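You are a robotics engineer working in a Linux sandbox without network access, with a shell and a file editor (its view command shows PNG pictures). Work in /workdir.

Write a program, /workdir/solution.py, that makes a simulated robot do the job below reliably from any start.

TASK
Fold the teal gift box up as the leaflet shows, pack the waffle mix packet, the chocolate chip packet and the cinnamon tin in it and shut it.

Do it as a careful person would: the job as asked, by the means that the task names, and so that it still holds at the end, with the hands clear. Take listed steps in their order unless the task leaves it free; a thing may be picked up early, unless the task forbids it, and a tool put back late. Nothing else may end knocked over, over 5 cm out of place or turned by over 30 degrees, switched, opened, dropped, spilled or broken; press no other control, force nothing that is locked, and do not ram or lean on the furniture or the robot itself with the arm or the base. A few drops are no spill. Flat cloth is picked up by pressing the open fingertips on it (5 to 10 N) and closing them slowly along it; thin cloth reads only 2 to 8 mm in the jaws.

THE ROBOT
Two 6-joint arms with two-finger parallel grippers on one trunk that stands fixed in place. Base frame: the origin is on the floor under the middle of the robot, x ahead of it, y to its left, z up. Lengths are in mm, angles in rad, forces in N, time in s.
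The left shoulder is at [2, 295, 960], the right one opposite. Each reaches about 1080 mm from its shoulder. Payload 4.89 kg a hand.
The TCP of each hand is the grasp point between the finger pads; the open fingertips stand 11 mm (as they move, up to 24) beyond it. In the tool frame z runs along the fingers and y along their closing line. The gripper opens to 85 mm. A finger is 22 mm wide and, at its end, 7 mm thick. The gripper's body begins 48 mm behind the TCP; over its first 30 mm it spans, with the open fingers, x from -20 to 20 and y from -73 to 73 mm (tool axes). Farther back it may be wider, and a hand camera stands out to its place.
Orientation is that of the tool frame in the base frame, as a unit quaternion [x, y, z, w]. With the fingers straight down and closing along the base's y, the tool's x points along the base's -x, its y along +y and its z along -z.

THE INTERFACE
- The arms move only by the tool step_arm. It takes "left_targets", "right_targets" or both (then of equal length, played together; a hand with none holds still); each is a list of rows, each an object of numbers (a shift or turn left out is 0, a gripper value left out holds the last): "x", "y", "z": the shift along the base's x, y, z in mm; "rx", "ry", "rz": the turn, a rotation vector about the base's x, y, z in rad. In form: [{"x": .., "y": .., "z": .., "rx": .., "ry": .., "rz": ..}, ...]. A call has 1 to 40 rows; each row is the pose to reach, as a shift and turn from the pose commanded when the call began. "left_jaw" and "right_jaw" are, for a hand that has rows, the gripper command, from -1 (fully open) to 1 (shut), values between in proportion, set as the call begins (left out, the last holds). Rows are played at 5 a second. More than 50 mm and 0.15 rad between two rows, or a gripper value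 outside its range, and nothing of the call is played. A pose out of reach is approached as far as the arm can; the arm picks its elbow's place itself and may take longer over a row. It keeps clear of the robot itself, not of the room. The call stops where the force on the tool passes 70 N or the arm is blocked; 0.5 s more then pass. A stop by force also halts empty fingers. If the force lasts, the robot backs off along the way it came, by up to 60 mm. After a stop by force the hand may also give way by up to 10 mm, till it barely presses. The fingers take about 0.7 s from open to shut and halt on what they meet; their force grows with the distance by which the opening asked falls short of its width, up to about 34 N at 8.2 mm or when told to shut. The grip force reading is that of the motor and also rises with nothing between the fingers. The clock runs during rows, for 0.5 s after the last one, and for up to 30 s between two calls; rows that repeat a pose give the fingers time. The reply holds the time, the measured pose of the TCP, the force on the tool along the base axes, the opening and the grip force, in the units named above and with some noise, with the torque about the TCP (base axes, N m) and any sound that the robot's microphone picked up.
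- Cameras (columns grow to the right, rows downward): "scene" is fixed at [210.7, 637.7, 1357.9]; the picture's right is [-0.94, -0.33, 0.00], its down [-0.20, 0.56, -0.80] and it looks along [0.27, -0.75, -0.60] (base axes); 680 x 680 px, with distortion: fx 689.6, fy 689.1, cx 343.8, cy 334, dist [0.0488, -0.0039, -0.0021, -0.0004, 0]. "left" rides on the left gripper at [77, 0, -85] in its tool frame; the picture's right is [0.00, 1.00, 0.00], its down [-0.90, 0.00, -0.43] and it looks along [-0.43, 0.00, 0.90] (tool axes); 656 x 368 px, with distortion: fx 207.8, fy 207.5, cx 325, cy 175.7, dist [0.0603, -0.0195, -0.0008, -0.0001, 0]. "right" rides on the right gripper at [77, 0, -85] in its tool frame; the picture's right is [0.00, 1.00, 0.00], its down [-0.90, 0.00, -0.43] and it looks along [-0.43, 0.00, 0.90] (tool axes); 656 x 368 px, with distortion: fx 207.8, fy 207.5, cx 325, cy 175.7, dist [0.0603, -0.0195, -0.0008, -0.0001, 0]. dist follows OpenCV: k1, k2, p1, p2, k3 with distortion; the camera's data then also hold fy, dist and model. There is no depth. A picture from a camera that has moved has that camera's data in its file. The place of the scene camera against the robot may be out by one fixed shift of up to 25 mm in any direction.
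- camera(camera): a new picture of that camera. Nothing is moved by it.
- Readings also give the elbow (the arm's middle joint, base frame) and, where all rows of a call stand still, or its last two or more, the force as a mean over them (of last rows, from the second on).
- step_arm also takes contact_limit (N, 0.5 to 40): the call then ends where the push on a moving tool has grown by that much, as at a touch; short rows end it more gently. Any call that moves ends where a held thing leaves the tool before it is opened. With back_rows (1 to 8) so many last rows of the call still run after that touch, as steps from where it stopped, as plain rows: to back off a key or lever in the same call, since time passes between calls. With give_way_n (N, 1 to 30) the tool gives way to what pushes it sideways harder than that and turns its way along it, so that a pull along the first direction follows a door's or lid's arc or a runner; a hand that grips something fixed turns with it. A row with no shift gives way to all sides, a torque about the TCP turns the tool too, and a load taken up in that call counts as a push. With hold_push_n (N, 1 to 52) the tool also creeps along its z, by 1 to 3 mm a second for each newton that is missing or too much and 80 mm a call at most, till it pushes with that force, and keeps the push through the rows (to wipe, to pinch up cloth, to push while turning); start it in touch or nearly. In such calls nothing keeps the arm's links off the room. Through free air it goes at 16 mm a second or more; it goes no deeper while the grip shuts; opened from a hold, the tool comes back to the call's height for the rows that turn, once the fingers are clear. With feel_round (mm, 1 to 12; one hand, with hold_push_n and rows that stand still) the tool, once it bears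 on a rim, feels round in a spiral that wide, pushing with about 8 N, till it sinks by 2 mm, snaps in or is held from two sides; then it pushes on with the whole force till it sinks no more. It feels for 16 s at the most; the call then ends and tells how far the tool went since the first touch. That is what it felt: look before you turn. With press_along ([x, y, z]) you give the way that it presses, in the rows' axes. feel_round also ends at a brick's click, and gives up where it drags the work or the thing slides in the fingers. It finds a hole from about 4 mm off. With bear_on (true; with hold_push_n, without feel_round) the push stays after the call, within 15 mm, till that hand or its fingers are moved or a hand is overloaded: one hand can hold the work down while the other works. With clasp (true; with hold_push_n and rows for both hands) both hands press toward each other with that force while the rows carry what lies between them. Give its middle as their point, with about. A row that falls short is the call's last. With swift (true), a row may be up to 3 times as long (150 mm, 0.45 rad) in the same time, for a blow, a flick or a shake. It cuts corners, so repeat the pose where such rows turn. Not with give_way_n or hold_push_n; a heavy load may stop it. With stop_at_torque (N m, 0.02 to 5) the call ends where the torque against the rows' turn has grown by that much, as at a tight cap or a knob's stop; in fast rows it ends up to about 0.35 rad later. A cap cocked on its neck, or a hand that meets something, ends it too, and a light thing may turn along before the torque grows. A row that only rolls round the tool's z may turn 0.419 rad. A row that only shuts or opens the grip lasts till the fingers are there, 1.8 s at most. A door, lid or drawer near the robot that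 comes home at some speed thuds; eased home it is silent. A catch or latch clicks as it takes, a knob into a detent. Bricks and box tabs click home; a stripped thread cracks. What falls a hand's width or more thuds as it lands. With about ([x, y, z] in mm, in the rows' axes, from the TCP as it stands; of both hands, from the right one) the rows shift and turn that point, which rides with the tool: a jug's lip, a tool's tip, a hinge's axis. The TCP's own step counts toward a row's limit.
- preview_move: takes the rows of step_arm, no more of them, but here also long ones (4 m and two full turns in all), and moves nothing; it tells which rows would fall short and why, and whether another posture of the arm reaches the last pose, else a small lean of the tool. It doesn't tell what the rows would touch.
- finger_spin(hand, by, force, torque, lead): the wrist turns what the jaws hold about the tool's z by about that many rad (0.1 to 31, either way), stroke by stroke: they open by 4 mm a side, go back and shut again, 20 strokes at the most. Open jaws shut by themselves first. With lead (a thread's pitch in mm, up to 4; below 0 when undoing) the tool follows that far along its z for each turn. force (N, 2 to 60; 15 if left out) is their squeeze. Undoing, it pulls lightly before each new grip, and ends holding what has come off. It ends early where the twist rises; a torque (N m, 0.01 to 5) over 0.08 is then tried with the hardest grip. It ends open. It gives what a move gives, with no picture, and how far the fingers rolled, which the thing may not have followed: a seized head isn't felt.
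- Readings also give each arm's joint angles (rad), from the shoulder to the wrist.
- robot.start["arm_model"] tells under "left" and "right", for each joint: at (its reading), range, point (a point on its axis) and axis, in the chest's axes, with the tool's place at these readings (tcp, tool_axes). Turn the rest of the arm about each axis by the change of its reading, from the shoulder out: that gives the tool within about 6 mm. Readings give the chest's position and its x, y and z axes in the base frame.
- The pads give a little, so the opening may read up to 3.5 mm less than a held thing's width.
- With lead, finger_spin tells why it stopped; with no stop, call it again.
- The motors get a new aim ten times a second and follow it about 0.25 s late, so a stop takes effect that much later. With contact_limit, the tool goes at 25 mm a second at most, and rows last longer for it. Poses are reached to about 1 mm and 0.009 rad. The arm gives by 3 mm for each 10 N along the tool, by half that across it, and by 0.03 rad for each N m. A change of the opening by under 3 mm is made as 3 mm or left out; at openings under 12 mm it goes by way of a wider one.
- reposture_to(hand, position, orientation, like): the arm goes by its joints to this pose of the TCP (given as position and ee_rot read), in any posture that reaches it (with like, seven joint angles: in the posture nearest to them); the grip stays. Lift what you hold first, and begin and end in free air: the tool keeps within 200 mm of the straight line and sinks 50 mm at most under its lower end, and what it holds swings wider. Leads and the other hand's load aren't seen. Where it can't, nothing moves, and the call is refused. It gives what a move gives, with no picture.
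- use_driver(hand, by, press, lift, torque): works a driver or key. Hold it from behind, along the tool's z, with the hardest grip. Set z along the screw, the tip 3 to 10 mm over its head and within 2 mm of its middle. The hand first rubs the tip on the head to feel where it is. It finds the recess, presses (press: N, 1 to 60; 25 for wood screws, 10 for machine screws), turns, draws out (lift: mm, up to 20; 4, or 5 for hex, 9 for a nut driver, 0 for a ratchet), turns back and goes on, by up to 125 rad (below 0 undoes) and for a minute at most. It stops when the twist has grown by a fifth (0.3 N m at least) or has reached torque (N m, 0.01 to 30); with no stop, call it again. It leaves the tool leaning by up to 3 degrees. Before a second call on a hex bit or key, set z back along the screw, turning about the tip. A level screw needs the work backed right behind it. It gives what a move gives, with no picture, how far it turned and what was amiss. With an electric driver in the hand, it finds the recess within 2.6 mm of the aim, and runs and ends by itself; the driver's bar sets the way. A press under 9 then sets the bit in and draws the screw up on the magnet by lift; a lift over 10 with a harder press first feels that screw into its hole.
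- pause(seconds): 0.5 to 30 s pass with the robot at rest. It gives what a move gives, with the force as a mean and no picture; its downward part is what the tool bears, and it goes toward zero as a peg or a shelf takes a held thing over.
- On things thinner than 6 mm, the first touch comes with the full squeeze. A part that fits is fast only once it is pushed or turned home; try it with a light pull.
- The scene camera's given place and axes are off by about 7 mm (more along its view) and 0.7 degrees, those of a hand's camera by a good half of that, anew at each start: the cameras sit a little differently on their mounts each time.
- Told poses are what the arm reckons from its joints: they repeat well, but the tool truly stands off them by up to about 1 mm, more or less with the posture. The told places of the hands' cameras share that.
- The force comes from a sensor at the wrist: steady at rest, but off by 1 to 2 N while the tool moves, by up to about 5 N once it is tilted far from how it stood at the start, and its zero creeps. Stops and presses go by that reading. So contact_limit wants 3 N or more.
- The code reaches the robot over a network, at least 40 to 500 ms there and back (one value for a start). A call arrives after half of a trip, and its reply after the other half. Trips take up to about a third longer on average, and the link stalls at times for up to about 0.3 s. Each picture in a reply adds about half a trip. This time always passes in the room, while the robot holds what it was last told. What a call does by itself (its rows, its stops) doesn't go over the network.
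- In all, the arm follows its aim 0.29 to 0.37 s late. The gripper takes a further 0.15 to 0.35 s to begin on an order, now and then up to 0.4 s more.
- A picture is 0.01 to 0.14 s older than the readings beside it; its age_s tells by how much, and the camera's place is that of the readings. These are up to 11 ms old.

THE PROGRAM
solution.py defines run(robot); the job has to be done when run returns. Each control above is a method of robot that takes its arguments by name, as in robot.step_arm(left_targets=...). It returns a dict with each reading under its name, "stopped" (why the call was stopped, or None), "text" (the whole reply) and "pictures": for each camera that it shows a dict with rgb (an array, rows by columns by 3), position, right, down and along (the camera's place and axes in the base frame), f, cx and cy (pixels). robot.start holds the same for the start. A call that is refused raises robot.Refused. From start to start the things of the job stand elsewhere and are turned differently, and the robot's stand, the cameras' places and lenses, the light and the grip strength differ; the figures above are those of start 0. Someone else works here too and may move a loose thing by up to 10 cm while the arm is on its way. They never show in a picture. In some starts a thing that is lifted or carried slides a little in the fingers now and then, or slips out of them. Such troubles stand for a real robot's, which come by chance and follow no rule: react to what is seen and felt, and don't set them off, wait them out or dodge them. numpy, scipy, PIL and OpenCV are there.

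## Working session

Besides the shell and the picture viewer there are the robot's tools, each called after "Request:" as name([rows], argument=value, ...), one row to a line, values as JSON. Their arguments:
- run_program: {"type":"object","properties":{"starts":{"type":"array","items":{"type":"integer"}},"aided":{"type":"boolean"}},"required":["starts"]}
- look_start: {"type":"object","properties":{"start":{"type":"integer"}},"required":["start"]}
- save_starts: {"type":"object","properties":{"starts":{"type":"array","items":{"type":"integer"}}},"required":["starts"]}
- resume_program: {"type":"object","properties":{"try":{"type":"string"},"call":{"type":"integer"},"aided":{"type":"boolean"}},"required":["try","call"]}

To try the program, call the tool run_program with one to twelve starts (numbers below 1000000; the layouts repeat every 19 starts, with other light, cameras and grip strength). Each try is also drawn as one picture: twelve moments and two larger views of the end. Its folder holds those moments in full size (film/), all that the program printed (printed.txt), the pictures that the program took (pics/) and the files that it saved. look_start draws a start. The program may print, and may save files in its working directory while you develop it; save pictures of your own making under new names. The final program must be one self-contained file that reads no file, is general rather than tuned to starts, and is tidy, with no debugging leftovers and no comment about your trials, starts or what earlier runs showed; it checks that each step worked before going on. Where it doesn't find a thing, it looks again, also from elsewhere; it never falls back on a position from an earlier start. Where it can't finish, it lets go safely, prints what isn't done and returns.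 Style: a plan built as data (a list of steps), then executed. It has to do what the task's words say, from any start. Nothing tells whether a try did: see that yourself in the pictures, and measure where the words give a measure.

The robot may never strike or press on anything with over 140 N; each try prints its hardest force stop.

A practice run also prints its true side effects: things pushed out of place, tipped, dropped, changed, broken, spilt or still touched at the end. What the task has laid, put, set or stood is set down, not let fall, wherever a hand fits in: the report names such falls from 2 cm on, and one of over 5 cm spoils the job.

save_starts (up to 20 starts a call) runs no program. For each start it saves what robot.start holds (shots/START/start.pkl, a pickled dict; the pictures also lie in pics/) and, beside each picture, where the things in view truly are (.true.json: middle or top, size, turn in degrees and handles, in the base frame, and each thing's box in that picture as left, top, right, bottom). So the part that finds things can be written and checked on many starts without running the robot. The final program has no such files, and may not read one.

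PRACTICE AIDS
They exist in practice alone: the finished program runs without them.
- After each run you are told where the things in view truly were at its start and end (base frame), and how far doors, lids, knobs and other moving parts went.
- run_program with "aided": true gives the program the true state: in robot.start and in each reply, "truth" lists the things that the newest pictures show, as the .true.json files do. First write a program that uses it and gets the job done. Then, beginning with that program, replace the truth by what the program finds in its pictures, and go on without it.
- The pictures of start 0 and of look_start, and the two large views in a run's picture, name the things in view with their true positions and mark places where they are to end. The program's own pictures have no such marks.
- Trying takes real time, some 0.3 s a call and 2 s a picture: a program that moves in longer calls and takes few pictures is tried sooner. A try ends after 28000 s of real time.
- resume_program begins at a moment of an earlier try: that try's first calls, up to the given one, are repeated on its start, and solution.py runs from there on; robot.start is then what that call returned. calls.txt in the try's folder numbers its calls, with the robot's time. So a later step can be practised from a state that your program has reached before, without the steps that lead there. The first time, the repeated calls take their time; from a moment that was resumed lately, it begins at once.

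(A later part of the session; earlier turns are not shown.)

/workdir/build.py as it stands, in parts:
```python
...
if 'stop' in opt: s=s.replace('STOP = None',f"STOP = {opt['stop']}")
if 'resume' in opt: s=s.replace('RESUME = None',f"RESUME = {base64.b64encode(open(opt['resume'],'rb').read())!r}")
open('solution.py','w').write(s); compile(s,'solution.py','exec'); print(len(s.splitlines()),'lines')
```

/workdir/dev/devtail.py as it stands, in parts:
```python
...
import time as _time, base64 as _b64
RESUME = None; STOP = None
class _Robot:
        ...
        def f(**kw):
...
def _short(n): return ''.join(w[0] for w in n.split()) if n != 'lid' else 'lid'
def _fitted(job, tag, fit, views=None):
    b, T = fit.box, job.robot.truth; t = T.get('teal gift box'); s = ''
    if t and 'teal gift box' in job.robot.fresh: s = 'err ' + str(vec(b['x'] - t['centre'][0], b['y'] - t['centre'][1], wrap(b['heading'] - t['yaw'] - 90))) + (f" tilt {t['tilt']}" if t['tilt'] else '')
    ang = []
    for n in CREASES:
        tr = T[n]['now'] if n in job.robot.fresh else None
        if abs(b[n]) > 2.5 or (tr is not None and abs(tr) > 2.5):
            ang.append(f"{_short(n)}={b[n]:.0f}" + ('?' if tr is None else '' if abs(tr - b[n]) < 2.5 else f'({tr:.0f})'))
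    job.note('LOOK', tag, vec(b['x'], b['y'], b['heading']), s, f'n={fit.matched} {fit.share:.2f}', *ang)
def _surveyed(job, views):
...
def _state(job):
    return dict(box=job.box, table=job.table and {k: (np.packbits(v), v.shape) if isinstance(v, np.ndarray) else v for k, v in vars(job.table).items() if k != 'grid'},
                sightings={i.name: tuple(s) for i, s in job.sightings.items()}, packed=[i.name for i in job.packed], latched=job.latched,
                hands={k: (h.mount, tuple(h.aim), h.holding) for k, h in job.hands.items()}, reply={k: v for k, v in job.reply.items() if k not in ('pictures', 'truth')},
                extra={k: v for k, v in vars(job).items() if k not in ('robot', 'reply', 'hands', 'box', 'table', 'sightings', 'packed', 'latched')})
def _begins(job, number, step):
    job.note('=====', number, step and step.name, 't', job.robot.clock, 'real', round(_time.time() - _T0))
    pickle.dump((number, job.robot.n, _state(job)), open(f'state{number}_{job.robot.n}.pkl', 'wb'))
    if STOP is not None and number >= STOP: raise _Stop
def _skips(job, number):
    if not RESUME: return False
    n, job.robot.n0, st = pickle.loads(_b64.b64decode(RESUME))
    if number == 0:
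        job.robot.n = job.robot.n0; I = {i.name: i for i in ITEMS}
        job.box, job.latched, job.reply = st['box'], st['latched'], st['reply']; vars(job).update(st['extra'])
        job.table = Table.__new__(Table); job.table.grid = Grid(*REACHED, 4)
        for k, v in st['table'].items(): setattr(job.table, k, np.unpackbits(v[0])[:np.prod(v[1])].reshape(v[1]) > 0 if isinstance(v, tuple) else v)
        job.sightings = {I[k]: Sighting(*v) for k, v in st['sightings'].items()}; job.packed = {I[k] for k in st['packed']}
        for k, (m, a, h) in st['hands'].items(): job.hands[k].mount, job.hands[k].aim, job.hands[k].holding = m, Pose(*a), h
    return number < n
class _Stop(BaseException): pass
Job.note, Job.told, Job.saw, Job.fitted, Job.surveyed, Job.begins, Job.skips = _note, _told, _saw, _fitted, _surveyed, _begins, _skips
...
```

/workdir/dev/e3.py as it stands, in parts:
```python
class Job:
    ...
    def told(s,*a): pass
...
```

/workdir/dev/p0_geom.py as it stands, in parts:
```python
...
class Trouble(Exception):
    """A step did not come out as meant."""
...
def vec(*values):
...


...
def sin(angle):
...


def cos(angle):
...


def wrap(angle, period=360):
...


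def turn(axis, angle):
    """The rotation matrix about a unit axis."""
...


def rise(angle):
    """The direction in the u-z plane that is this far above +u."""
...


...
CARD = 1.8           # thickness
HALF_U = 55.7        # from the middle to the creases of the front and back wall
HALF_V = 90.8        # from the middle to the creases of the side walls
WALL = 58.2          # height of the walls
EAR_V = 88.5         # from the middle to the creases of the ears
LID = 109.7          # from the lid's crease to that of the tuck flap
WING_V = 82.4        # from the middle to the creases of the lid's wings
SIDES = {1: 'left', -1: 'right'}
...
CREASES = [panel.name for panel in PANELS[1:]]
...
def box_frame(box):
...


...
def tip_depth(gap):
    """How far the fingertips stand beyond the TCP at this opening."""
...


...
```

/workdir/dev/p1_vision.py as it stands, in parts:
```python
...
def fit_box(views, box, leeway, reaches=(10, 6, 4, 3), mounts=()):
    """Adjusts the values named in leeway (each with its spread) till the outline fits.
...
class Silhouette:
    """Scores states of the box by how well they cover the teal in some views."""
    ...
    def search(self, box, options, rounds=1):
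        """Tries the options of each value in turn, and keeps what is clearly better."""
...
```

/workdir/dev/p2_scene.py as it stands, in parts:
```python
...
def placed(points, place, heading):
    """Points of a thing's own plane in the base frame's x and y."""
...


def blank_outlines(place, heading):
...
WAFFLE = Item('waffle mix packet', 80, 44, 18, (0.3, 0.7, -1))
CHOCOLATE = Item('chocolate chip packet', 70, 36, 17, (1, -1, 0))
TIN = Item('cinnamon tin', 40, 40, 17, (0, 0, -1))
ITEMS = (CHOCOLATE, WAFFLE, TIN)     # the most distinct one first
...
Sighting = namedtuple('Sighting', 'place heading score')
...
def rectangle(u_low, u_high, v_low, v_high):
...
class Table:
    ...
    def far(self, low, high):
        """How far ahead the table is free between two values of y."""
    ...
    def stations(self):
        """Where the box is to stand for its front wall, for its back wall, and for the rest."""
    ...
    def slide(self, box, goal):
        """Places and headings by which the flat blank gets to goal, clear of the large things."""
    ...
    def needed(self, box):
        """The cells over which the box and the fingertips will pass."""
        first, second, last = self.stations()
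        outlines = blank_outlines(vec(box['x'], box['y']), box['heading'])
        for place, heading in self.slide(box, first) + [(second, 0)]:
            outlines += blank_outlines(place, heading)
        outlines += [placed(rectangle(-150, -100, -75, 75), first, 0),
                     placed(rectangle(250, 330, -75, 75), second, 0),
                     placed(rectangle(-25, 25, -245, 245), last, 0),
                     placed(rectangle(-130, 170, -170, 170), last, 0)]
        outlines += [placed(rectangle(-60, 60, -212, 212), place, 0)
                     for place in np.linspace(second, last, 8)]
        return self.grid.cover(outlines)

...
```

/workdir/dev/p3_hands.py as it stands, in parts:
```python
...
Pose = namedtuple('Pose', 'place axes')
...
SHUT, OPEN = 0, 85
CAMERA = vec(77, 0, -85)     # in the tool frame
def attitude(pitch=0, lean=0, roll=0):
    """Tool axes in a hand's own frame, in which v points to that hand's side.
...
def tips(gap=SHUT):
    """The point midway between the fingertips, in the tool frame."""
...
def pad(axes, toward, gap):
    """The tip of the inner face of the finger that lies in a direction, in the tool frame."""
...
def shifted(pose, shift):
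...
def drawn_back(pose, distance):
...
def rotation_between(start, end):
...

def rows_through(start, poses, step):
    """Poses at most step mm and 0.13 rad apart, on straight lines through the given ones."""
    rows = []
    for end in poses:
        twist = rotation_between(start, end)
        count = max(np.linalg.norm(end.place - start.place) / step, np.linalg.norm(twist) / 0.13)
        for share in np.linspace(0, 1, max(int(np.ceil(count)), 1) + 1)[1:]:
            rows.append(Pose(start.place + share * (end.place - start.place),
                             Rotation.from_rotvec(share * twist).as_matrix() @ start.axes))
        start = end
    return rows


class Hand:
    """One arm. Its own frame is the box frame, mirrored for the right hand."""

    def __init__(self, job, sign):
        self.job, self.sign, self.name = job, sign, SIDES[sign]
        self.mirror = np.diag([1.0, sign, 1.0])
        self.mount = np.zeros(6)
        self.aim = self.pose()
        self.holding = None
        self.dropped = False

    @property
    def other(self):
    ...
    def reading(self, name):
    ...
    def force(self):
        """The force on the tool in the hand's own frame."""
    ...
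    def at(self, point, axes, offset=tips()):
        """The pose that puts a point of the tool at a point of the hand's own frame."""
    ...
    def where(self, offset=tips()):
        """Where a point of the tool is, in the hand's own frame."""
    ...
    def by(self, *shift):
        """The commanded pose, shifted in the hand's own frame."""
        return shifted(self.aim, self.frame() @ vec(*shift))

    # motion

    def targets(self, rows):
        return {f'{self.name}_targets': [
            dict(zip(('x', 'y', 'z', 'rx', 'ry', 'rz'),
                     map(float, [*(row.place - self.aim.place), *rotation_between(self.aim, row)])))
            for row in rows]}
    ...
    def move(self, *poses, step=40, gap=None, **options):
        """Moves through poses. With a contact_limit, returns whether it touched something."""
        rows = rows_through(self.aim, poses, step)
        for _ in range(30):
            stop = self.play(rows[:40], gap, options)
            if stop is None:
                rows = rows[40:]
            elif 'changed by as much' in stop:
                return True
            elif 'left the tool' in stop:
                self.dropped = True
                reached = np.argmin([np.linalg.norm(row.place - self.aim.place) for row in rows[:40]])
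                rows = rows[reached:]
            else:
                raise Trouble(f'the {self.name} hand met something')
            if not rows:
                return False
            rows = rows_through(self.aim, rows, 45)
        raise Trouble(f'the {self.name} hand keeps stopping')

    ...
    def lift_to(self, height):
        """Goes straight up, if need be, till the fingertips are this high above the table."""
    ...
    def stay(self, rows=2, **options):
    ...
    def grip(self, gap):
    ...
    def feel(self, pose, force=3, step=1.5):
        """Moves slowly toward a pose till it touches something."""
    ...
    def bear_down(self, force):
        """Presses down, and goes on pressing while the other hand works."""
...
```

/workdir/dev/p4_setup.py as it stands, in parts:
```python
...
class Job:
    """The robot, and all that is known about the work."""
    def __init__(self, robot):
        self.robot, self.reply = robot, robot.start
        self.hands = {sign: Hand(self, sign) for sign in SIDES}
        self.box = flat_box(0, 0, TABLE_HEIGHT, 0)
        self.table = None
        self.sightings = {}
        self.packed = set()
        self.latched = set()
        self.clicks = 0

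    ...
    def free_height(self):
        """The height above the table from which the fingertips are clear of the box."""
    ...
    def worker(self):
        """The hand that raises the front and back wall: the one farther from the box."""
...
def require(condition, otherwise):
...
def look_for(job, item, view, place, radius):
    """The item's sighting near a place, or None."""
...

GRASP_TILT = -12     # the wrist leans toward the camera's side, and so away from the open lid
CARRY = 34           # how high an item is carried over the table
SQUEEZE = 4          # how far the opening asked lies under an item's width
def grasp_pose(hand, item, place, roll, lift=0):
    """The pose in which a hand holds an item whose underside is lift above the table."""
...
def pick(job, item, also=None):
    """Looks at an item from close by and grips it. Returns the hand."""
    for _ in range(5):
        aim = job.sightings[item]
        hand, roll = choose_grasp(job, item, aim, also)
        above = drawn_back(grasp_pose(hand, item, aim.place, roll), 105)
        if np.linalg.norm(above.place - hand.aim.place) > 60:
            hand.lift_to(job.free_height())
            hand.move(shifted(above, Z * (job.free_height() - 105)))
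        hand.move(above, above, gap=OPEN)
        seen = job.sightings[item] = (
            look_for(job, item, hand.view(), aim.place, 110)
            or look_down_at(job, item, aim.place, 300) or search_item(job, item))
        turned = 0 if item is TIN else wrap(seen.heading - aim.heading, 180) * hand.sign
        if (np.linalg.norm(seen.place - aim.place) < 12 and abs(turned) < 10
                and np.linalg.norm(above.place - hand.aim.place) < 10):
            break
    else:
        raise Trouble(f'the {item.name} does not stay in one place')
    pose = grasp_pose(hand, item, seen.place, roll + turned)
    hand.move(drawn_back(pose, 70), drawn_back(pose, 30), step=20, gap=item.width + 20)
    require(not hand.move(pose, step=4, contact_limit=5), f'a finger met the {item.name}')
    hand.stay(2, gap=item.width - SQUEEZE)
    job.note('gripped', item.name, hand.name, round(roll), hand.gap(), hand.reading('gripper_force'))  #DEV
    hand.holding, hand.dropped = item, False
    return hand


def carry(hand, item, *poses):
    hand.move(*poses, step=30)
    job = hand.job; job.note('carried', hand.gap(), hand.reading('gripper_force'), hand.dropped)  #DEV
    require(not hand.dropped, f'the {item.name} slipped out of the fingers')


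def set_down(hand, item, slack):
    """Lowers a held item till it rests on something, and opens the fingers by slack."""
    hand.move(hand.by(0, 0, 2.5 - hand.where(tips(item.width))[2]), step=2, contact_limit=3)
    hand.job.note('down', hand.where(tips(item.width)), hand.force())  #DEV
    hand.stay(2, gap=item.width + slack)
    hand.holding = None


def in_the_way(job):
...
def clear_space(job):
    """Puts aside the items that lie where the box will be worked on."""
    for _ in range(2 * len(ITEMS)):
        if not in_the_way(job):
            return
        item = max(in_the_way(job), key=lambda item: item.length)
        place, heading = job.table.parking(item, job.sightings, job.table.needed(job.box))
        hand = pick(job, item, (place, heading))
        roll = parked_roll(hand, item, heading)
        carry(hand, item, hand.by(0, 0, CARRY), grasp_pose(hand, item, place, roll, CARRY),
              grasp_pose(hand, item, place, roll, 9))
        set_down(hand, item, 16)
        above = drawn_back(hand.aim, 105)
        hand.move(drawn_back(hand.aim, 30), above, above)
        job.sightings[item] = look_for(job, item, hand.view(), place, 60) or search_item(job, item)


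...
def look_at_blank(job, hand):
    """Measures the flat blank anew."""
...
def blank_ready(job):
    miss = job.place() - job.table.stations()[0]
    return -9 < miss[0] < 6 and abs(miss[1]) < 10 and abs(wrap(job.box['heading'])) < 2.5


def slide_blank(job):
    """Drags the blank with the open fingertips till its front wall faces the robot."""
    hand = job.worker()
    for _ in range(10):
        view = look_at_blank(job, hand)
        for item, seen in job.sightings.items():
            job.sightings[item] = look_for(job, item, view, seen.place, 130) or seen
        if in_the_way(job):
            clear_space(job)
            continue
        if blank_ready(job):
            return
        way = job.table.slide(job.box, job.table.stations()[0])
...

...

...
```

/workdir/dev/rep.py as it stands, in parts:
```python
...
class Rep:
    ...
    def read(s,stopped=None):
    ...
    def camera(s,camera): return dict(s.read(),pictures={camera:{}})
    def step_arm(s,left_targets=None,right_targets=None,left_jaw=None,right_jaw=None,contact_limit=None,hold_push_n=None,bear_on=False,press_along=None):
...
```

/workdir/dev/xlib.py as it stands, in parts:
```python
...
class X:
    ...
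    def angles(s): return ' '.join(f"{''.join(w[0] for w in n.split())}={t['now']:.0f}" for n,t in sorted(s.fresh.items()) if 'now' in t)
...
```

```bash
cd /workdir
python3 - <<'EOF'
import re
p='dev/p3_hands.py'; s=open(p).read()
old=s[s.index("def rows_through("):s.index("class Hand:")]
new='''def rows_needed(start, end, step):
    """How many rows of at most step mm and 0.13 rad lead from one pose to another."""
    return max(1, int(np.ceil(max(np.linalg.norm(end.place - start.place) / step,
                                  np.linalg.norm(rotation_between(start, end)) / 0.13))))


def rows_between(start, end, count):
    twist = rotation_between(start, end)
    return [Pose(start.place + share * (end.place - start.place),
                 Rotation.from_rotvec(share * twist).as_matrix() @ start.axes)
            for share in np.linspace(0, 1, count + 1)[1:]]


def rows_through(start, poses, step):
    return [row for a, b in zip([start, *poses], poses)
            for row in rows_between(a, b, rows_needed(a, b, step))]


def move_together(paths, step):
    """Takes both hands through their poses in step with each other."""
    legs = {hand: list(zip([hand.aim, *poses], poses)) for hand, poses in paths.items()}
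    counts = np.max([[rows_needed(*leg, step) for leg in own] for own in legs.values()], axis=0)
    rows = {hand: [row for leg, count in zip(own, counts) for row in rows_between(*leg, count)]
            for hand, own in legs.items()}
    for first in range(0, counts.sum(), 40):
        targets = {}
        for hand in paths:
            targets.update(hand.targets(rows[hand][first:first + 40]))
        reply = hand.job.reply = hand.job.robot.step_arm(**targets)
        hand.job.told(hand, reply, rows, {})  #DEV
        failed = reply['stopped'] or 'out of reach' in reply['text']
        for hand in paths:
            hand.aim = hand.pose() if failed else rows[hand][first:first + 40][-1]
        if failed:
            raise Trouble('the hands could not move together')


'''
s=s.replace(old,new)
s=s.replace('''        return shifted(self.aim, self.frame() @ vec(*shift))
''','''        return shifted(self.aim, self.frame() @ vec(*shift))

    def swung(self, pose, point, rotation):
        """A pose turned about a point, both the point and the turn being in the own frame."""
        frame = self.frame()
        centre, rotation = box_frame(self.job.box)[0] + frame @ point, frame @ rotation @ frame.T
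        return Pose(centre + rotation @ (pose.place - centre), rotation @ pose.axes)
''')
open(p,'w').write(s)

p='dev/p4_setup.py'; s=open(p).read()
s=s[:s.index("def slide_blank(job):")]+'''def corner_pose(hand, end, quarters, place, heading, height, margin):
    """A shut finger in the corner between a side flap and the ear at one end of it."""
    half_u, half_v = (7, 11) if quarters % 2 else (11, 7)
    corner = (end * (56.7 + half_u + margin), hand.sign * (140 + half_v + margin))
    return hand.over(vec(*placed([corner], place, heading)[0], hand.job.box['z'] + height),
                     attitude(0, 0, heading * hand.sign + 90 * quarters))


def push_blank(job, way):
    """Takes the blank along a way, caged between two fingers that slide on the table."""
    start, heading = job.place(), wrap(job.box['heading'])
    paths = {}
    for hand in job.hands.values():
        end = hand.sign * (1 if heading > 0 else -1)
        quarters = round((-55 - (heading + way[-1][1]) / 2 * hand.sign) / 90)
        paths[hand] = [corner_pose(hand, end, quarters, *leg, 0, 1.7)
                       for leg in [(start, heading)] + way]
        above = [corner_pose(hand, end, quarters, start, heading, height, 12)
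                 for height in (130, 20, 7, -6)]
        hand.lift_to(130)
        hand.move(*above[:3], gap=SHUT)
        hand.feel(above[3])
        paths[hand] = [shifted(pose, Z * (hand.where()[2] - 0.9)) for pose in paths[hand]]
    move_together({hand: poses[:1] for hand, poses in paths.items()}, 4)
    move_together({hand: poses[1:] + poses[-1:] for hand, poses in paths.items()}, 14)
    (job.box['x'], job.box['y']), job.box['heading'] = way[-1]
    for hand in job.hands.values():
        hand.move(hand.by(0, 3, 3), hand.by(0, 6, 130))


def slide_blank(job):
    """Slides and turns the blank till its front wall faces the robot."""
    for _ in range(5):
        view = look_at_blank(job, job.worker())
        for item, seen in job.sightings.items():
            job.sightings[item] = look_for(job, item, view, seen.place, 130) or seen
        if in_the_way(job):
            clear_space(job)
        elif blank_ready(job):
            return
        else:
            push_blank(job, job.table.slide(job.box, job.table.stations()[0]))
'''
s=s.replace("abs(wrap(job.box['heading'])) < 2.5","abs(wrap(job.box['heading'])) < 4")
s=s.replace("GRASP_TILT = -12 ","GRASP_TILT = -18 ")
s=s.replace('''def carry(hand, item, *poses):
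    hand.move(*poses, step=30)
    job = hand.job; job.note('carried', hand.gap(), hand.reading('gripper_force'), hand.dropped)  #DEV
    require(not hand.dropped, f'the {item.name} slipped out of the fingers')
''','''def carry(hand, *poses):
    item = hand.holding
    hand.move(*poses, step=30)
    hand.job.note('carried', hand.gap(), hand.reading('gripper_force'), hand.dropped)  #DEV
    if hand.gap() < item.width - SQUEEZE + 1.5:
        hand.holding = None
        raise Trouble(f'the {item.name} is not in the fingers')
''')
s=s.replace('''def set_down(hand, item, slack):
    """Lowers a held item till it rests on something, and opens the fingers by slack."""
    hand.move(hand.by(0, 0, 2.5 - hand.where(tips(item.width))[2]), step=2, contact_limit=3)
    hand.job.note('down', hand.where(tips(item.width)), hand.force())  #DEV
''','''def set_down(hand, slack):
    """Lowers a held item till it rests on something, and opens the fingers by slack."""
    item = hand.holding
    hand.move(hand.by(0, 0, 3 - hand.where(tips(item.width))[2]), step=2, contact_limit=3)
    hand.job.note('down', hand.where(tips(item.width)), hand.force(), hand.job.reply['stopped'])  #DEV
''')
s=s.replace("carry(hand, item, hand.by(0, 0, CARRY), grasp_pose(hand, item, place, roll, CARRY),\n              grasp_pose(hand, item, place, roll, 9))\n        set_down(hand, item, 16)",
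"carry(hand, hand.by(0, 0, CARRY))\n        carry(hand, *(grasp_pose(hand, item, place, roll, lift) for lift in (CARRY, 9)))\n        set_down(hand, 16)")
s=s.replace("    hand.holding, hand.dropped = item, False\n","    hand.holding = item\n")
open(p,'w').write(s)

p='dev/p2_scene.py'; s=open(p).read()
s=s.replace('''        outlines = blank_outlines(vec(box['x'], box['y']), box['heading'])
        for place, heading in self.slide(box, first) + [(second, 0)]:
            outlines += blank_outlines(place, heading)
''','''        start, outlines = (vec(box['x'], box['y']), box['heading']), []
        for place, heading in [start, *self.slide(box, first), (second, 0)]:
            outlines += blank_outlines(place, heading)
            outlines.append(placed(rectangle(-95, 95, -180, 180), place, heading))
''')
open(p,'w').write(s)
EOF
cat > dev/p5_fold.py <<'EOF'


# ---------------------------------------------------------------- holding and measuring the box

UPRIGHT = attitude(0, 0, -90)
PINCHED = ('front wall', 'side wall', 'lid')     # what a hand holds between its jaws


def release(hand):
    """Lets go of the box, and lifts the fingers out of it."""
    if hand.holding in PINCHED:
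        hand.grip(48)
    if hand.holding:
        hand.move(hand.by(0, 0, 30), hand.by(0, 0, 100))
    hand.holding = None


def lookout(hand, u=10):
    """The pose above and beside the box in which a free hand waits and watches."""
    return hand.at((u, 235, 320), attitude(0, 30, -90), CAMERA)


def withdraw(hand):
    release(hand)
    if np.linalg.norm(hand.aim.place - lookout(hand).place) > 5:
        u, v, _ = hand.where()
        hand.lift_to(hand.job.free_height() if u > 20 and v < 190 else 110)
        hand.move(lookout(hand), lookout(hand), gap=OPEN)


def look(job, *creases):
    """Measures the box with the free hands' cameras; the creases named may have any angle."""
    hands = [hand for hand in job.hands.values() if not hand.holding]
    options = {name: range(-40 if name == 'lid' else -10, 136, 5) for name in creases}
    leeway = dict(x=5, y=5, heading=3, **dict.fromkeys(CREASES, 2))
    leeway.update(dict.fromkeys(('front wall', 'back wall', 'lid', *creases), 8))
    views = []
    for shift in (0, -60, 60):
        for hand in hands:
            withdraw(hand)
            if shift:
                hand.move(*[lookout(hand, shift)] * 2)
            views.append(hand.view())
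        silhouette, box = Silhouette(views, job.box), job.box
        if shift:
            for span in (120, 30, 8):
                offsets = np.linspace(-span, span, 13)
                box = silhouette.search(box, dict(x=box['x'] + offsets, y=box['y'] + offsets,
                                                  heading=box['heading'] + offsets / 4), 2)
        fit = fit_box(views, silhouette.search(box, options, 2), leeway)
        job.fitted(' '.join(hand.name for hand in hands), fit, views)  #DEV
        if fit.share > 0.7:
            job.box = fit.box
            return
    raise Trouble('the box does not look as it should')


def press_on(hand, what, u, v, axes, gap, force):
    """Holds the box down with the fingertips on a panel that lies flat."""
    poses = [hand.at((u, v, z), axes, tips(gap)) for z in (150, 26, 13, 8, -6)]
    hand.move(*poses[:4], gap=gap)
    hand.feel(poses[4])
    hand.bear_down(force)
    hand.holding = what


def pinch(hand, what):
    hand.stay(2, gap=SHUT)
    hand.holding = what
    hand.job.note('pinched', what, hand.gap(), hand.reading('gripper_force'), hand.force())  #DEV


def front_wall_grip(hand, angle=90):
    return hand.at(vec(-HALF_U, 50, 0) + 24 * rise(180 - angle), attitude(angle - 90, 0, -90))


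def hold_front_wall(hand, angle=90):
    """Holds the box by its front wall, and that wall at an angle."""
    if hand.holding != 'front wall':
        withdraw(hand)
        if hand.other.holding != 'side flap':
            withdraw(hand.other)
        look(hand.job)
        pose, out = front_wall_grip(hand, angle), -hand.frame()[:, 0]
        hand.move(*(shifted(pose, 6 * out + z * Z) for z in (110, 45)), gap=50)
        hand.move(shifted(pose, 4 * out + 10 * Z), pose, step=20)
        pinch(hand, 'front wall')
    hand.move(front_wall_grip(hand, angle))
    hand.job.box['front wall'] = angle


def tilt_box(holder, edge, angles):
    """Rolls the box, held by its front wall, about an edge on the holder's side."""
    holder.move(*(holder.swung(front_wall_grip(holder), vec(0, *edge), turn(X, -angle))
                  for angle in angles))


def bring_box(hand, place):
    """Slides the box by its front wall to a place, square to the robot."""
    hold_front_wall(hand)
    lifted = hand.by(0, 0, 1.5)
    hand.job.box.update(x=place[0], y=place[1], heading=0)
    goal = front_wall_grip(hand)
    hand.move(lifted, shifted(goal, 1.5 * Z), goal, step=12)


# ---------------------------------------------------------------- the front and the back wall

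OVERFOLD = 146     # from here these two walls spring back to nearly upright


def lift_front_edge(hand):
    """Presses a fingertip against the flat front wall's edge and swings it up by friction."""
    axes, face, push = attitude(1, 0, -90), vec(0, 0, tip_depth(SHUT)), 6
    face = face + 7 * np.sign(axes[0, 1]) * Y
    edge = -HALF_U - WALL

    def finger(u, z):
        return hand.at((u, 30, z), axes, face)

    hand.move(*(finger(edge - 7, z) for z in (150, 26, 11, 5)), gap=SHUT)
    hand.feel(finger(edge - 7, -5))
    z, idle = hand.where(face)[2], hand.force()[0]
    hand.feel(finger(edge + 7, z), 4, 1.2)
    u = hand.where(face)[0] + 1.5
    for _ in range(8):
        hand.move(*[finger(u, z)] * 3)
        missing = push - (idle - hand.force()[0])
        if missing < 1:
            break
        u += min(1.7, missing / 3 + 0.3)
    hand.job.note('edge', u - edge, hand.where(face), idle, hand.force())  #DEV
    hand.move(*(finger(u + (WALL + 2) * (1 - cos(angle)), z + WALL * sin(angle))
                for angle in np.linspace(3, 48, 16)),
              hold_push_n=push, press_along=hand.frame()[:, 0].tolist())
    hand.move(hand.by(-20, 0, 25), hand.by(-20, 30, 90))


def overfold_front_wall(hand):
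    """Sweeps the front wall well past upright with the inner face of an open finger."""
    def finger(point, pitch, lean=0):
        axes = attitude(pitch, lean, -90)
        return hand.at(point, axes, pad(axes, -X, OPEN))

    def against(angle):
        along, outward = rise(180 - angle), rise(270 - angle)
        return finger(vec(-HALF_U, 50, 1) + np.interp(angle, (10, 40), (50, 45)) * along + outward,
                      np.interp(angle, (60, 130), (-25, -5)), np.interp(angle, (30, 90), (0, 25)))

    first = np.clip(hand.job.box['front wall'] - 14, 8, 25)
    hand.move(*(finger((u, 50, z), -25) for u, z in ((-125, 130), (-132, 45), (-123, 9))), gap=OPEN)
    hand.move(*map(against, np.linspace(first, OVERFOLD, 24)), against(OVERFOLD))
    hand.move(*map(against, np.linspace(OVERFOLD, 55, 11)))
    hand.move(hand.by(0, 10, 90))
    hand.job.box['front wall'] = 78


def raise_front_wall(job):
    hand = job.worker()
    withdraw(hand)
    for _ in range(4):
        if job.box['front wall'] > 14:
            break
        withdraw(hand.other)
        look(job)
        press_on(hand.other, 'floor', 22, 35, attitude(), OPEN, 40)
        lift_front_edge(hand)
        look(job, 'front wall')
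    require(job.box['front wall'] > 14, 'its edge did not come up')
    if hand.other.holding != 'floor':
        press_on(hand.other, 'floor', 22, 35, attitude(), OPEN, 40)
    overfold_front_wall(hand)
    look(job, 'front wall')


def on_lid(wall, lid, along, behind=0):
    """A point along the lid from its crease, at these angles of the back wall and the lid."""
    return (vec(HALF_U, 0, CARD / 2) + WALL * rise(wall) + along * rise(wall + lid)
            + behind * rise(wall + lid - 90))


def lid_grip(hand, wall, lid, along, v=50):
    return hand.at(on_lid(wall, lid, along) + v * Y, attitude(90 - wall - lid, 0, -90))


def scoop_lid(hand):
    """Gets a finger under the tuck flap of the tilted box, lifts it and grips flap and lid."""
    axes = attitude(30, 0, -90)

    def finger(point):
        return hand.at(point + 50 * Y, axes, pad(axes, X, OPEN))

    hand.move(finger(vec(220, 20, 200)), finger(vec(270, 0, 120)), gap=OPEN)
    tilt_box(hand.other, (137.5, 3.3), (3, 6, 9, 12, 14))
    hand.move(finger(vec(288, 0, 55)), finger(vec(283, 0, 22)), step=20)
    hand.move(finger(vec(270, 0, 10)), finger(vec(257, 0, 8)), step=10)
    tilt_box(hand.other, (137.5, 3.3), (10, 6, 3, 0))
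    hand.move(*(finger(on_lid(0.3 * angle, 0.7 * angle, 162, 1)
                       - np.interp(angle, (15, 60), (38, 48)) * rise(60))
                for angle in np.linspace(15, 57, 12)))
    pose, behind = lid_grip(hand, 16, 44, 92), hand.frame() @ rise(-30)
    for gap, short in ((50, 8), (20, 4), (8, 0)):
        hand.move(*[drawn_back(shifted(pose, -behind * gap / 2), short)] * 2, gap=gap)
    hand.move(*[pose] * 4, gap=SHUT)
    hand.holding = 'lid'
    hand.job.box.update({'back wall': 16, 'lid': 44})


def seize_lid(hand):
    """Comes over the end of the raised tuck flap and grips flap and lid together."""
    wall, lid = hand.job.box['back wall'], hand.job.box['lid']
    hand.move(lid_grip(hand, wall, lid, 200), lid_grip(hand, wall, lid, 110), gap=OPEN)
    hand.move(*[lid_grip(hand, wall, lid, 100)] * 3, gap=13)
    hand.move(lid_grip(hand, wall, lid, 92), step=2, contact_limit=3)
    pinch(hand, 'lid')


def raise_back_wall(job):
    """Overfolds the back wall, with the lid for a handle."""
    hand = job.worker()
    holder = hand.other
    if job.box['back wall'] + job.box['lid'] < 40:
        bring_box(holder, job.table.stations()[1])
        scoop_lid(hand)
        release(holder)
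        job.box['front wall'] = 78
        press_on(holder, 'side flap', 0, 178, attitude(0, 10, -90), 70, 30)
    else:
        press_on(holder, 'side flap', 0, 178, attitude(0, 10, -90), 70, 30)
        seize_lid(hand)
    wall, lid = job.box['back wall'], job.box['lid']
    hand.move(*(lid_grip(hand, wall + (90 - wall) * share,
                         lid * np.interp(share, (0, 0.46, 1), (1, 0.23, 0)), 91)
                for share in np.linspace(0, 1, 14)))
    job.box.update({'back wall': 90, 'lid': 0})
    hand.stay(4, hold_push_n=6)
    along = hand.where()[2] - on_lid(90, 0, 0)[2] - 1.5
    job.note('lid held at', along, hand.force())  #DEV
    require(80 < along < 100, 'the lid is not in the fingers')
    hand.move(*(lid_grip(hand, angle, np.interp(angle, (90, 110, 146), (0, -15, -28)), along)
                for angle in [*np.linspace(90, OVERFOLD, 15), *np.linspace(OVERFOLD, 84, 9)]))
    hand.grip(OPEN)
    release(hand)
    job.box.update({'back wall': 77, 'lid': -2})
    look(job, 'back wall', 'lid')


def centre_box(job):
    bring_box(job.worker(), job.table.stations()[2])
    look(job)


# ---------------------------------------------------------------- the ears and the side walls

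def fold_ear(job, side, end):
    """Sweeps an ear inward, low down, so that its wall isn't pushed over."""
    hand, name = job.hands[side], f'{SIDES[side]} {end} ear'
    hold_front_wall(hand.other, 84)
    sign, wall = (1 if end == 'back' else -1), job.box[f'{end} wall']
    pitches, leans, low = {'back': ((16, 2, -20, -24), (38, 15), 11),
                           'front': ((-8, -2, 8, 14), (18, 12), 16)}[end]
    up, inward = (rise(angle) * (sign, 1, 1) for angle in (wall, wall + 90))

    def finger(angle, clearance=0):
        along = cos(angle) * Y + sin(angle) * inward
        behind = sin(angle) * Y - cos(angle) * inward
        axes = attitude(np.interp(angle, (0, 25, 80, 130), pitches),
                        np.interp(angle, (70, 130), leans), -90)
        height = low + 10 * max(0, sin(angle))
        point = (vec(sign * HALF_U, EAR_V, 1) + 35 * along + height * up
                 + (np.abs(behind @ axes) @ (9, 8, 0) + 1 + clearance) * behind)
        return hand.at((*point[:2], height), axes)

    start = finger(np.clip(job.box[name] - 10, -10, 40), 12)
    hand.move(hand.at((10, 190, 150), start_axes(hand, start)), drawn_back(start, 100), start, gap=SHUT)
    hand.move(*map(finger, np.linspace(np.clip(job.box[name] - 10, -10, 40), 165, 18)))
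    hand.move(*map(finger, np.linspace(165, 70, 9)), drawn_back(finger(70, 4), 110))
    hand.move(hand.by(0, 60, 30))
    job.box[name] = 87
    look(job, name)


def press_ears(hand):
    """Bears on the slanted tops of two ears, which pulls the front and back wall upright."""
    def fingers(z, gap):
        return hand.at((0, 89, z), UPRIGHT, tips(gap))

    hand.move(hand.at((-25, 89, 110), UPRIGHT), fingers(70, 76), gap=76)
    hand.move(fingers(55, 76), step=1.5, contact_limit=3)
    for gap, z in ((62, 58), (48, 55.5), (36, 52.5), (26, 50)):
        hand.move(*[fingers(z, gap)] * 3, gap=gap)
    hand.bear_down(15)
    hand.holding = 'ears'
    hand.job.note('ears pressed', hand.where(tips(26)))  #DEV
    hand.job.box.update({'front wall': 91, 'back wall': 91})


def hold_side_wall(hand):
    if hand.holding != 'side wall':
        for either in (hand, hand.other):
            withdraw(either)
        look(hand.job)
        hand.move(*(hand.at((-10, 88.6, z), attitude()) for z in (130, 70, 20)), gap=40)
        pinch(hand, 'side wall')


def swing_side_flap(hand, angles):
    """Leads a shut finger, under the side flap, round the flap's crease."""
    radii = np.interp(angles, (13, 25, 45, 65, 85), (104, 98, 87, 79, 77))
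    hand.move(*(hand.at((0, HALF_V + radius * cos(angle), radius * sin(angle)), attitude(0, 45))
                for radius, angle in zip(radii, angles)))


def scoop_side_flap(hand):
    """Gets a finger under the side flap while the other hand tilts the box, and stands it up."""
    holder, level, axes = hand.other, hand.other.aim, attitude(0, 45)

    def tilt(angles):
        holder.move(*(holder.swung(level, HALF_V * Y, turn(X, -angle)) for angle in angles))

    hand.move(hand.at((0, 231, 130), axes), hand.at((0, 226, 12), axes), gap=SHUT)
    tilt((4, 8, 11))
    hand.move(hand.at((0, 195, 9), axes), hand.at((0, 193, 24), axes), step=12)
    tilt((7, 3, 0))
    swing_side_flap(hand, np.linspace(13, 83, 14))


def roll_inner_wall(hand):
    """One finger backs the outer wall while the other curls the inner wall over and down."""
    for v, z, lean, gap in ((95.8, 64, 45, 22), (93.8, 48, 45, 48), (92.8, 36, 32, 50),
                            (92.8, 25, 18, 42), (92.8, 17, 8, 26), (93.8, 15, 0, 13)):
        axes = attitude(0, lean)
        hand.move(*[hand.at((0, v, z), axes, pad(axes, Y, gap))] * 2, step=8, gap=gap)


def press_wall_home(hand, clicks):
    """Pushes the doubled wall down with the palm, lightly pinched, till both tabs click."""
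    job, slanted = hand.job, attitude(-43)
    hand.move(hand.at((10, 89, 22), attitude(-15)), hand.at((28, 89, 26), slanted))
    hand.grip(5)
    if hand.other.holding == 'ears':
        release(hand.other)
    hand.move(hand.at((28, 89, 11), slanted), step=1.5, contact_limit=9)
    for _ in range(14):
        if job.clicks >= clicks + 2 or hand.force()[2] > 50:
            break
        hand.move(hand.by(0, 0, -1.6))
    job.note('home', job.clicks - clicks, hand.where(), hand.force())  #DEV
    hand.move(hand.by(0, 0, 4))
    hand.grip(40)
    hand.move(hand.at((10, 89, 30), attitude(-15)), hand.at((-10, 89, 110), attitude()))


def fold_side_wall(job, side):
    hand, name = job.hands[side], SIDES[side]
    holder, first = hand.other, -side not in job.latched
    if first:
        hold_front_wall(holder)
    else:
        hold_side_wall(holder)
    scoop_side_flap(hand)
    if first:
        swing_side_flap(hand, np.linspace(83, 25, 7))
        hand.move(hand.at((0, 191, 25), attitude(0, 45)))
        release(holder)
        press_ears(holder)
        swing_side_flap(hand, np.linspace(20, 83, 12))
    clicks = job.clicks
    roll_inner_wall(hand)
    press_wall_home(hand, clicks)
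    panels = [f'{name} {part}' for part in ('outer wall', 'wall top', 'inner wall')]
    job.box.update(dict.fromkeys(panels, 90), **{'front wall': 88, 'back wall': 88})
    look(job, *panels)
    if job.clicks >= clicks + 2:
        job.latched.add(side)
EOF
python3 - <<'EOF'
p='/workdir/dev/p5_fold.py'; s=open(p).read()
s=s.replace('''    start = finger(np.clip(job.box[name] - 10, -10, 40), 12)
    hand.move(hand.at((10, 190, 150), start_axes(hand, start)), drawn_back(start, 100), start, gap=SHUT)
    hand.move(*map(finger, np.linspace(np.clip(job.box[name] - 10, -10, 40), 165, 18)))
''','''    first = np.clip(job.box[name] - 10, -10, 40)
    hand.move(hand.at((0, 200, 150), attitude(0, 30, -90)), drawn_back(finger(first, 12), 100),
              finger(first, 12), gap=SHUT)
    hand.move(*map(finger, np.linspace(first, 165, 18)))
''')
open(p,'w').write(s)
EOF
cat > dev/p6_pack.py <<'EOF'


# ---------------------------------------------------------------- packing

# Where in the box each item is set down (u, v), and the v to which it is then pushed. The
# gripper is too wide to set things down at the sides, and the last few millimetres beside
# the side walls stay free for the lid's wings.
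BERTHS = {WAFFLE: (-10, 25, 49), CHOCOLATE: (-17, -28, -52), TIN: (31, -10, -10)}


def in_box(job, place):
    """A place of the base frame in the box's u and v."""
    return (place - job.place()) @ turn(Z, job.box['heading'])[:2, :2]


def is_packed(job, item):
    return bool(np.all(np.abs(in_box(job, job.sightings[item].place)) < (HALF_U, HALF_V)))


def holding_at(hand, item, u, v, lift, roll=0):
    """The pose for a held item at a place of the hand's own frame, its underside lifted so far."""
    return hand.at((u, v, 7 + lift), turn(Z, roll) @ attitude(GRASP_TILT), tips(item.width))


def push_aside(hand, item, u, v, goal):
    """Pushes an item across the floor of the box with the shut fingers."""
    way = np.sign(goal - v)
    start, end = v - way * (item.width / 2 + 17), goal - way * (item.width / 2 + 11.5)
    axes = attitude(-8)
    hand.move(*(hand.at((u, start, z), axes) for z in (90, 50, 26)), gap=SHUT)
    require(not hand.move(hand.at((u, start, 7), axes), step=4, contact_limit=4),
            f'a finger met the {item.name}')
    hand.move(hand.at((u, end, 7), axes), step=5)
    hand.move(hand.by(0, -3 * way, 0), hand.by(0, -3 * way, 90))


def look_into_box(hand, item, expected):
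    job = hand.job
    pose = hand.at((-20, 0, 215), attitude(-5), CAMERA)
    hand.move(pose, pose, gap=OPEN)
    place = placed([expected], job.place(), job.box['heading'])[0]
    job.sightings[item] = (look_for(job, item, hand.view(), place, 70)
                           or Sighting(place, job.box['heading'], 0))


def pack(job, item):
    """Carries an item low round the box, over a side wall and down to its berth."""
    for hand in job.hands.values():
        withdraw(hand)
    if is_packed(job, item):
        return
    hand = pick(job, item)
    carry(hand, hand.by(0, 0, CARRY))
    u, v, _ = hand.where(tips(item.width))
    v = max(v, 210)
    carry(hand, hand.by(0, v - hand.where(tips(item.width))[1], 0),
          holding_at(hand, item, u, v, CARRY, -45), holding_at(hand, item, 0, 210, CARRY, -45),
          holding_at(hand, item, 0, 190, CARRY))
    look(job)
    u, v, goal = BERTHS[item] * vec(1, hand.sign, hand.sign)
    over = max(u, 0)
    carry(hand, holding_at(hand, item, 0, 145, CARRY), holding_at(hand, item, 0, 140, 68),
          holding_at(hand, item, over, v, 68))
    job.sightings[item] = Sighting(hand.pose().place[:2], job.box['heading'], 0)
    require(not hand.move(holding_at(hand, item, over, v, 24), step=5, contact_limit=4),
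            f'the {item.name} met the rim of the box')
    if not hand.move(holding_at(hand, item, over, v, 7), step=3, contact_limit=4):
        carry(hand, holding_at(hand, item, u, v, 7))
    set_down(hand, 6)
    hand.move(hand.by(0, 0, 20), hand.by(0, 0, 90))
    look_into_box(hand, item, BERTHS[item][:2])
    if goal != v:
        u, v = in_box(job, job.sightings[item].place) * (1, hand.sign)
        push_aside(hand, item, u, v, goal)
        look_into_box(hand, item, BERTHS[item][::2])
    job.note('packed', item.name, in_box(job, job.sightings[item].place), job.sightings[item].score)  #DEV
    hand.move(hand.by(-20, 60, 130))


# ---------------------------------------------------------------- the lid

def lid_crease(job):
    return on_lid(job.box['back wall'], 0, 0)


def hold_lid(hand):
    """Grips the upright tuck flap and lid from above, and bears down on them."""
    job = hand.job
    if hand.holding == 'lid':
        return
    for either in (hand.other, hand):
        withdraw(either)
    look(job, 'lid', 'tuck flap')
    top = on_lid(job.box['back wall'], job.box['lid'], 130)[0]
    u, _, z = lid_crease(job)
    hand.move(hand.at((top, 45, 255), UPRIGHT), hand.at((top, 45, 162), UPRIGHT), gap=OPEN)
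    hand.grip(13)
    hand.move(hand.at((u, 45, z + 97), UPRIGHT))
    hand.feel(hand.at((u, 45, z + 82), UPRIGHT))
    pinch(hand, 'lid')
    hand.stay(4, hold_push_n=15, bear_on=True)
    job.box['lid'] = 91 - job.box['back wall']


def sweep_wing(hand, angles, clearance):
    """The poses in which a shut finger lies against a wing at some angles."""
    poses = []
    for angle in angles:
        along, behind = turn(Z, angle) @ Y, turn(Z, angle) @ X
        axes = turn(Z, np.interp(angle, (0, 170), (-25, 35))) @ attitude(0, 50)
        reach = np.abs(behind @ axes) @ (11, 7, 0) + CARD / 2 + clearance
        point = lid_crease(hand.job) + vec(0, WING_V, 70) + 33 * along + reach * behind
        poses.append(hand.at(point, axes))
    return poses


def fold_wing(job, side):
    """Overfolds a wing of the lid so far that it comes to rest just past square."""
    hand, name = job.hands[side], f'{SIDES[side]} lid wing'
    hold_lid(hand.other)
    outward, farthest = hand.frame()[:, 1], 168
    for _ in range(3):
        first = min(job.box[name] - 8, 70)
        start, = sweep_wing(hand, [first], 12)
        hand.move(shifted(start, 60 * outward + 60 * Z), shifted(start, 45 * outward), start,
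                  gap=SHUT)
        hand.move(*sweep_wing(hand, [*np.linspace(first, farthest, 18), farthest], 0))
        end, = sweep_wing(hand, [80], 6)
        hand.move(*sweep_wing(hand, np.linspace(farthest, 80, 9), 0), shifted(end, 35 * outward),
                  shifted(end, 70 * outward + 20 * Z))
        job.box[name] = 93
        look(job, name)
        if job.box[name] > 89:
            return
        farthest = min(farthest + (94 - job.box[name]) / 0.6, 184)


def hold_rim(hand):
    """Holds the box down with two fingertips on the top of a side wall."""
    if hand.holding != 'rim':
        axes = attitude(0, 20, -90)
        hand.move(*(hand.at((-12, v, z), axes, tips(56)) for v, z in ((130, 120), (96, 70))), gap=56)
        hand.feel(hand.at((-12, 96, 50), axes, tips(56)))
        hand.bear_down(18)
        hand.holding = 'rim'


def fold_tuck(job, side):
    """Twists the tuck flap over, while leaning the lid back against the twist."""
    hand = job.hands[side]
    hold_lid(hand)
    hold_rim(hand.other)
    wall = job.box['back wall']

    def fingers(lid, tuck, along=8):
        return hand.at(on_lid(wall, lid, LID) + along * rise(wall + lid + tuck) + 45 * Y,
                       attitude(90 - wall - lid - tuck, 0, -90))

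    upright = 90 - wall
    hand.grip(13)
    hand.move(fingers(upright, 0))
    pinch(hand, 'lid')
    hand.move(*(fingers(*angles) for angles in np.linspace((upright, 0), (-28, 112), 16)))
    hand.move(*(fingers(*angles) for angles in np.linspace((-28, 112), (-12, 58), 8)))
    hand.grip(35)
    hand.move(fingers(-12, 58, 75))
    hand.holding = None
    job.box.update({'lid': -3, 'tuck flap': 54})
    look(job, 'lid', 'tuck flap')


def shut_lid(job, side):
    """Brings the lid down with one finger, while the other steers the tuck flap inside."""
    hand, wall, span = job.hands[side], job.box['back wall'], 60
    hold_rim(hand.other)

    def finger(lid, along, pitch, toward):
        axes = attitude(pitch, 0, -90)
        offset, normal = pad(axes, toward, span), rise(wall + lid - 90)
        thickness = max(0, -7 * np.sign(offset[1]) * axes[:, 1] @ normal)
        return hand.at(on_lid(wall, lid, along, 1 + thickness) + 30 * Y, axes, offset)

    def astride(lid, tuck, on_tuck):
        on_top = np.sqrt(span ** 2 - (on_tuck * sin(tuck)) ** 2) - on_tuck * cos(tuck)
        rear = on_lid(wall, lid, LID - on_top, 1)
        front = (on_lid(wall, lid, LID) + on_tuck * rise(wall + lid + tuck)
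                 + rise(wall + lid + tuck - 90))
        pitch = np.degrees(np.arctan2(front[2] - rear[2], rear[0] - front[0]))
        return hand.at((rear + front) / 2 + 30 * Y, attitude(pitch, 0, -90), tips(span))

    first = min(job.box['lid'] - 22, 20)
    start = finger(first, 88, 35, -X)
    hand.move(hand.at((20, 30, 270), UPRIGHT), shifted(start, 110 * Z), start, gap=span)
    hand.move(*(finger(lid, 88, 35, -X) for lid in np.linspace(first, 54, 14)))
    hand.move(finger(54, 88, 37, X), step=15)
    hand.move(astride(54, 50, 45))
    hand.move(*(astride(54, *values) for values in np.linspace((50, 45), (109, 32), 12)))
    hand.move(*(astride(lid, 109, 32) for lid in np.linspace(54, 72, 6)))
    job.peek('in', hand)  #DEV
    last = hand.where(pad(UPRIGHT, X, span))
    along = np.linalg.norm((last - on_lid(wall, 0, 0))[::2])
    hand.move(finger(72, along, 25, X), finger(74, 88, 25, X), step=6)
    job.peek('freed', hand)  #DEV
    hand.move(*(finger(lid, 92, 25, X) for lid in np.linspace(74, 86, 6)))
    hand.move(finger(98, 92, 25, X), step=1.5, contact_limit=8)
    job.note('pressed', hand.where(pad(UPRIGHT, X, span)), hand.force())  #DEV
    hand.move(hand.by(0, 0, 90))
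    job.box.update({'lid': 180 - wall, 'tuck flap': 90})
    look(job, 'lid')


def step_back(job):
    for hand in job.hands.values():
        withdraw(hand)
    look(job, 'lid')
EOF
git mv 2>/dev/null; mv dev/p6_plan.py dev/p7_plan.py
cat > dev/p7_plan.py <<'EOF'


# ---------------------------------------------------------------- the plan

Step = namedtuple('Step', 'name action arguments done')
LEFT, RIGHT = 1, -1


def folded(crease, least):
    return lambda job: job.box[crease] > least


def wall_stands(side):
    return lambda job: side in job.latched and job.box[f'{SIDES[side]} outer wall'] > 82


def is_shut(job):
    return job.box['back wall'] + job.box['lid'] > 175


PLAN = [
    Step('find the box and the items', survey, (), lambda job: len(job.sightings) == len(ITEMS)),
    Step('clear the work space', clear_space, (), lambda job: not in_the_way(job)),
    Step('lay the flat box ready', slide_blank, (), blank_ready),
    Step('raise the front wall', raise_front_wall, (), folded('front wall', 68)),
    Step('raise the back wall', raise_back_wall, (), folded('back wall', 64)),
    Step('bring the box between the hands', centre_box, (),
         lambda job: np.linalg.norm(job.place() - job.table.stations()[2]) < 12),
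    *(Step(f'fold the {SIDES[side]} {end} ear in', fold_ear, (side, end),
           folded(f'{SIDES[side]} {end} ear', 70))
      for side in (LEFT, RIGHT) for end in ('back', 'front')),
    *(Step(f'fold and lock the {SIDES[side]} wall', fold_side_wall, (side,), wall_stands(side))
      for side in (RIGHT, LEFT)),
    *(Step(f'pack the {item.name}', pack, (item,), lambda job, item=item: is_packed(job, item))
      for item in (WAFFLE, CHOCOLATE, TIN)),
    *(Step(f'fold the {SIDES[side]} wing', fold_wing, (side,),
           folded(f'{SIDES[side]} lid wing', 85)) for side in (LEFT, RIGHT)),
    Step('fold the tuck flap', fold_tuck, (LEFT,), folded('tuck flap', 40)),
    Step('shut the lid', shut_lid, (LEFT,), is_shut),
    Step('take the hands away', step_back, (), is_shut),
]


def let_go(job):
    """Puts down what is held, and takes both hands off the box, the holding one last."""
    for hand in sorted(job.hands.values(), key=lambda hand: hand.holding is not None):
        if hand.holding in ITEMS:
            set_down(hand, 8)
        elif hand.holding in PINCHED or not hand.holding and 3 < hand.gap() < 45:
            hand.grip(48)
        hand.holding = None
        if hand.where()[2] < job.free_height():
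            hand.move(drawn_back(hand.aim, 50))
            hand.lift_to(job.free_height())


def run(robot):
    job = Job(robot)
    for number, step in enumerate(PLAN):
        if job.skips(number): continue  #DEV
        for attempt in range(4):
            try:
                if attempt:
                    if job.gives_up(attempt): return  #DEV
                    let_go(job)
                    if job.box['front wall'] > 14:
                        look(job, *CREASES)
                job.begins(number, step)  #DEV
                step.action(job, *step.arguments)
                require(step.done(job), 'the check afterwards failed')
                break
            except (Trouble, robot.Refused) as trouble:
                print(f'{step.name}: {trouble}')
                job.note('TROUBLE', trouble, job.where_from())  #DEV
        else:
            let_go(job)
            print('Not done: ' + '; '.join(step.name for step in PLAN[number:]))
            return
    job.begins(len(PLAN), None)  #DEV
EOF
python3 - <<'EOF'
p='/workdir/dev/p3_hands.py'; s=open(p).read()
s=s.replace("        self.dropped = False\n","").replace("                self.dropped = True\n","")
open(p,'w').write(s)
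p='/workdir/dev/p4_setup.py'; s=open(p).read()
s=s.replace(", hand.dropped)",")").replace("        self.packed = set()\n","")
open(p,'w').write(s)
p='/workdir/dev/devtail.py'; s=open(p).read()
s=s.replace("packed=[i.name for i in job.packed], ","").replace("; job.packed = {I[k] for k in st['packed']}","")
s=s.replace("RESUME = None; STOP = None","RESUME = None; STOP = None; TRIES = 1")
s=s.replace("    job.note('LOOK', tag,","""    if views: pickle.dump(dict(views=[vars(v) | dict(rgb=v.rgb.astype(np.uint8)) for v in views], prior=job.box, box=b, truth={k: T[k] for k in job.robot.fresh}), open(f'look{job.robot.n}.pkl', 'wb'))
    job.note('LOOK', tag,""")
s=s.replace("class _Stop(","""def _peek(job, tag, hand):
    job.robot.camera(camera='scene'); job.robot.camera(camera=hand.name); T = job.robot.truth; t = T['teal gift box']
    job.note('peek', tag, vec(t['centre'][0] - job.box['x'], t['centre'][1] - job.box['y'], wrap(t['yaw'] + 90 - job.box['heading'])), *[f"{_short(n)}={T[n]['now']:.0f}" for n in CREASES if n in job.robot.fresh and abs(T[n]['now'] - job.box[n]) > 4], hand.force())
Job.peek = _peek
Job.gives_up = lambda job, attempt: attempt >= TRIES
Job.where_from = lambda job: ' > '.join(f'{f.name}:{f.lineno}' for f in traceback.extract_tb(__import__('sys').exc_info()[2])[1:])
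class _Stop(""")
s=s.replace("job.robot.clock, 'real'","round(job.robot.clock), 'real'")
open(p,'w').write(s)
p='/workdir/build.py'; s=open(p).read()
s=s.replace("if 'resume' in opt","if 'tries' in opt: s=s.replace('TRIES = 1',f\"TRIES = {opt['tries']}\")\nif 'resume' in opt")
open(p,'w').write(s)
EOF
python3 build.py; python3 -c "import solution; print(len(solution.PLAN))"
```

```text
1986 lines
20
```

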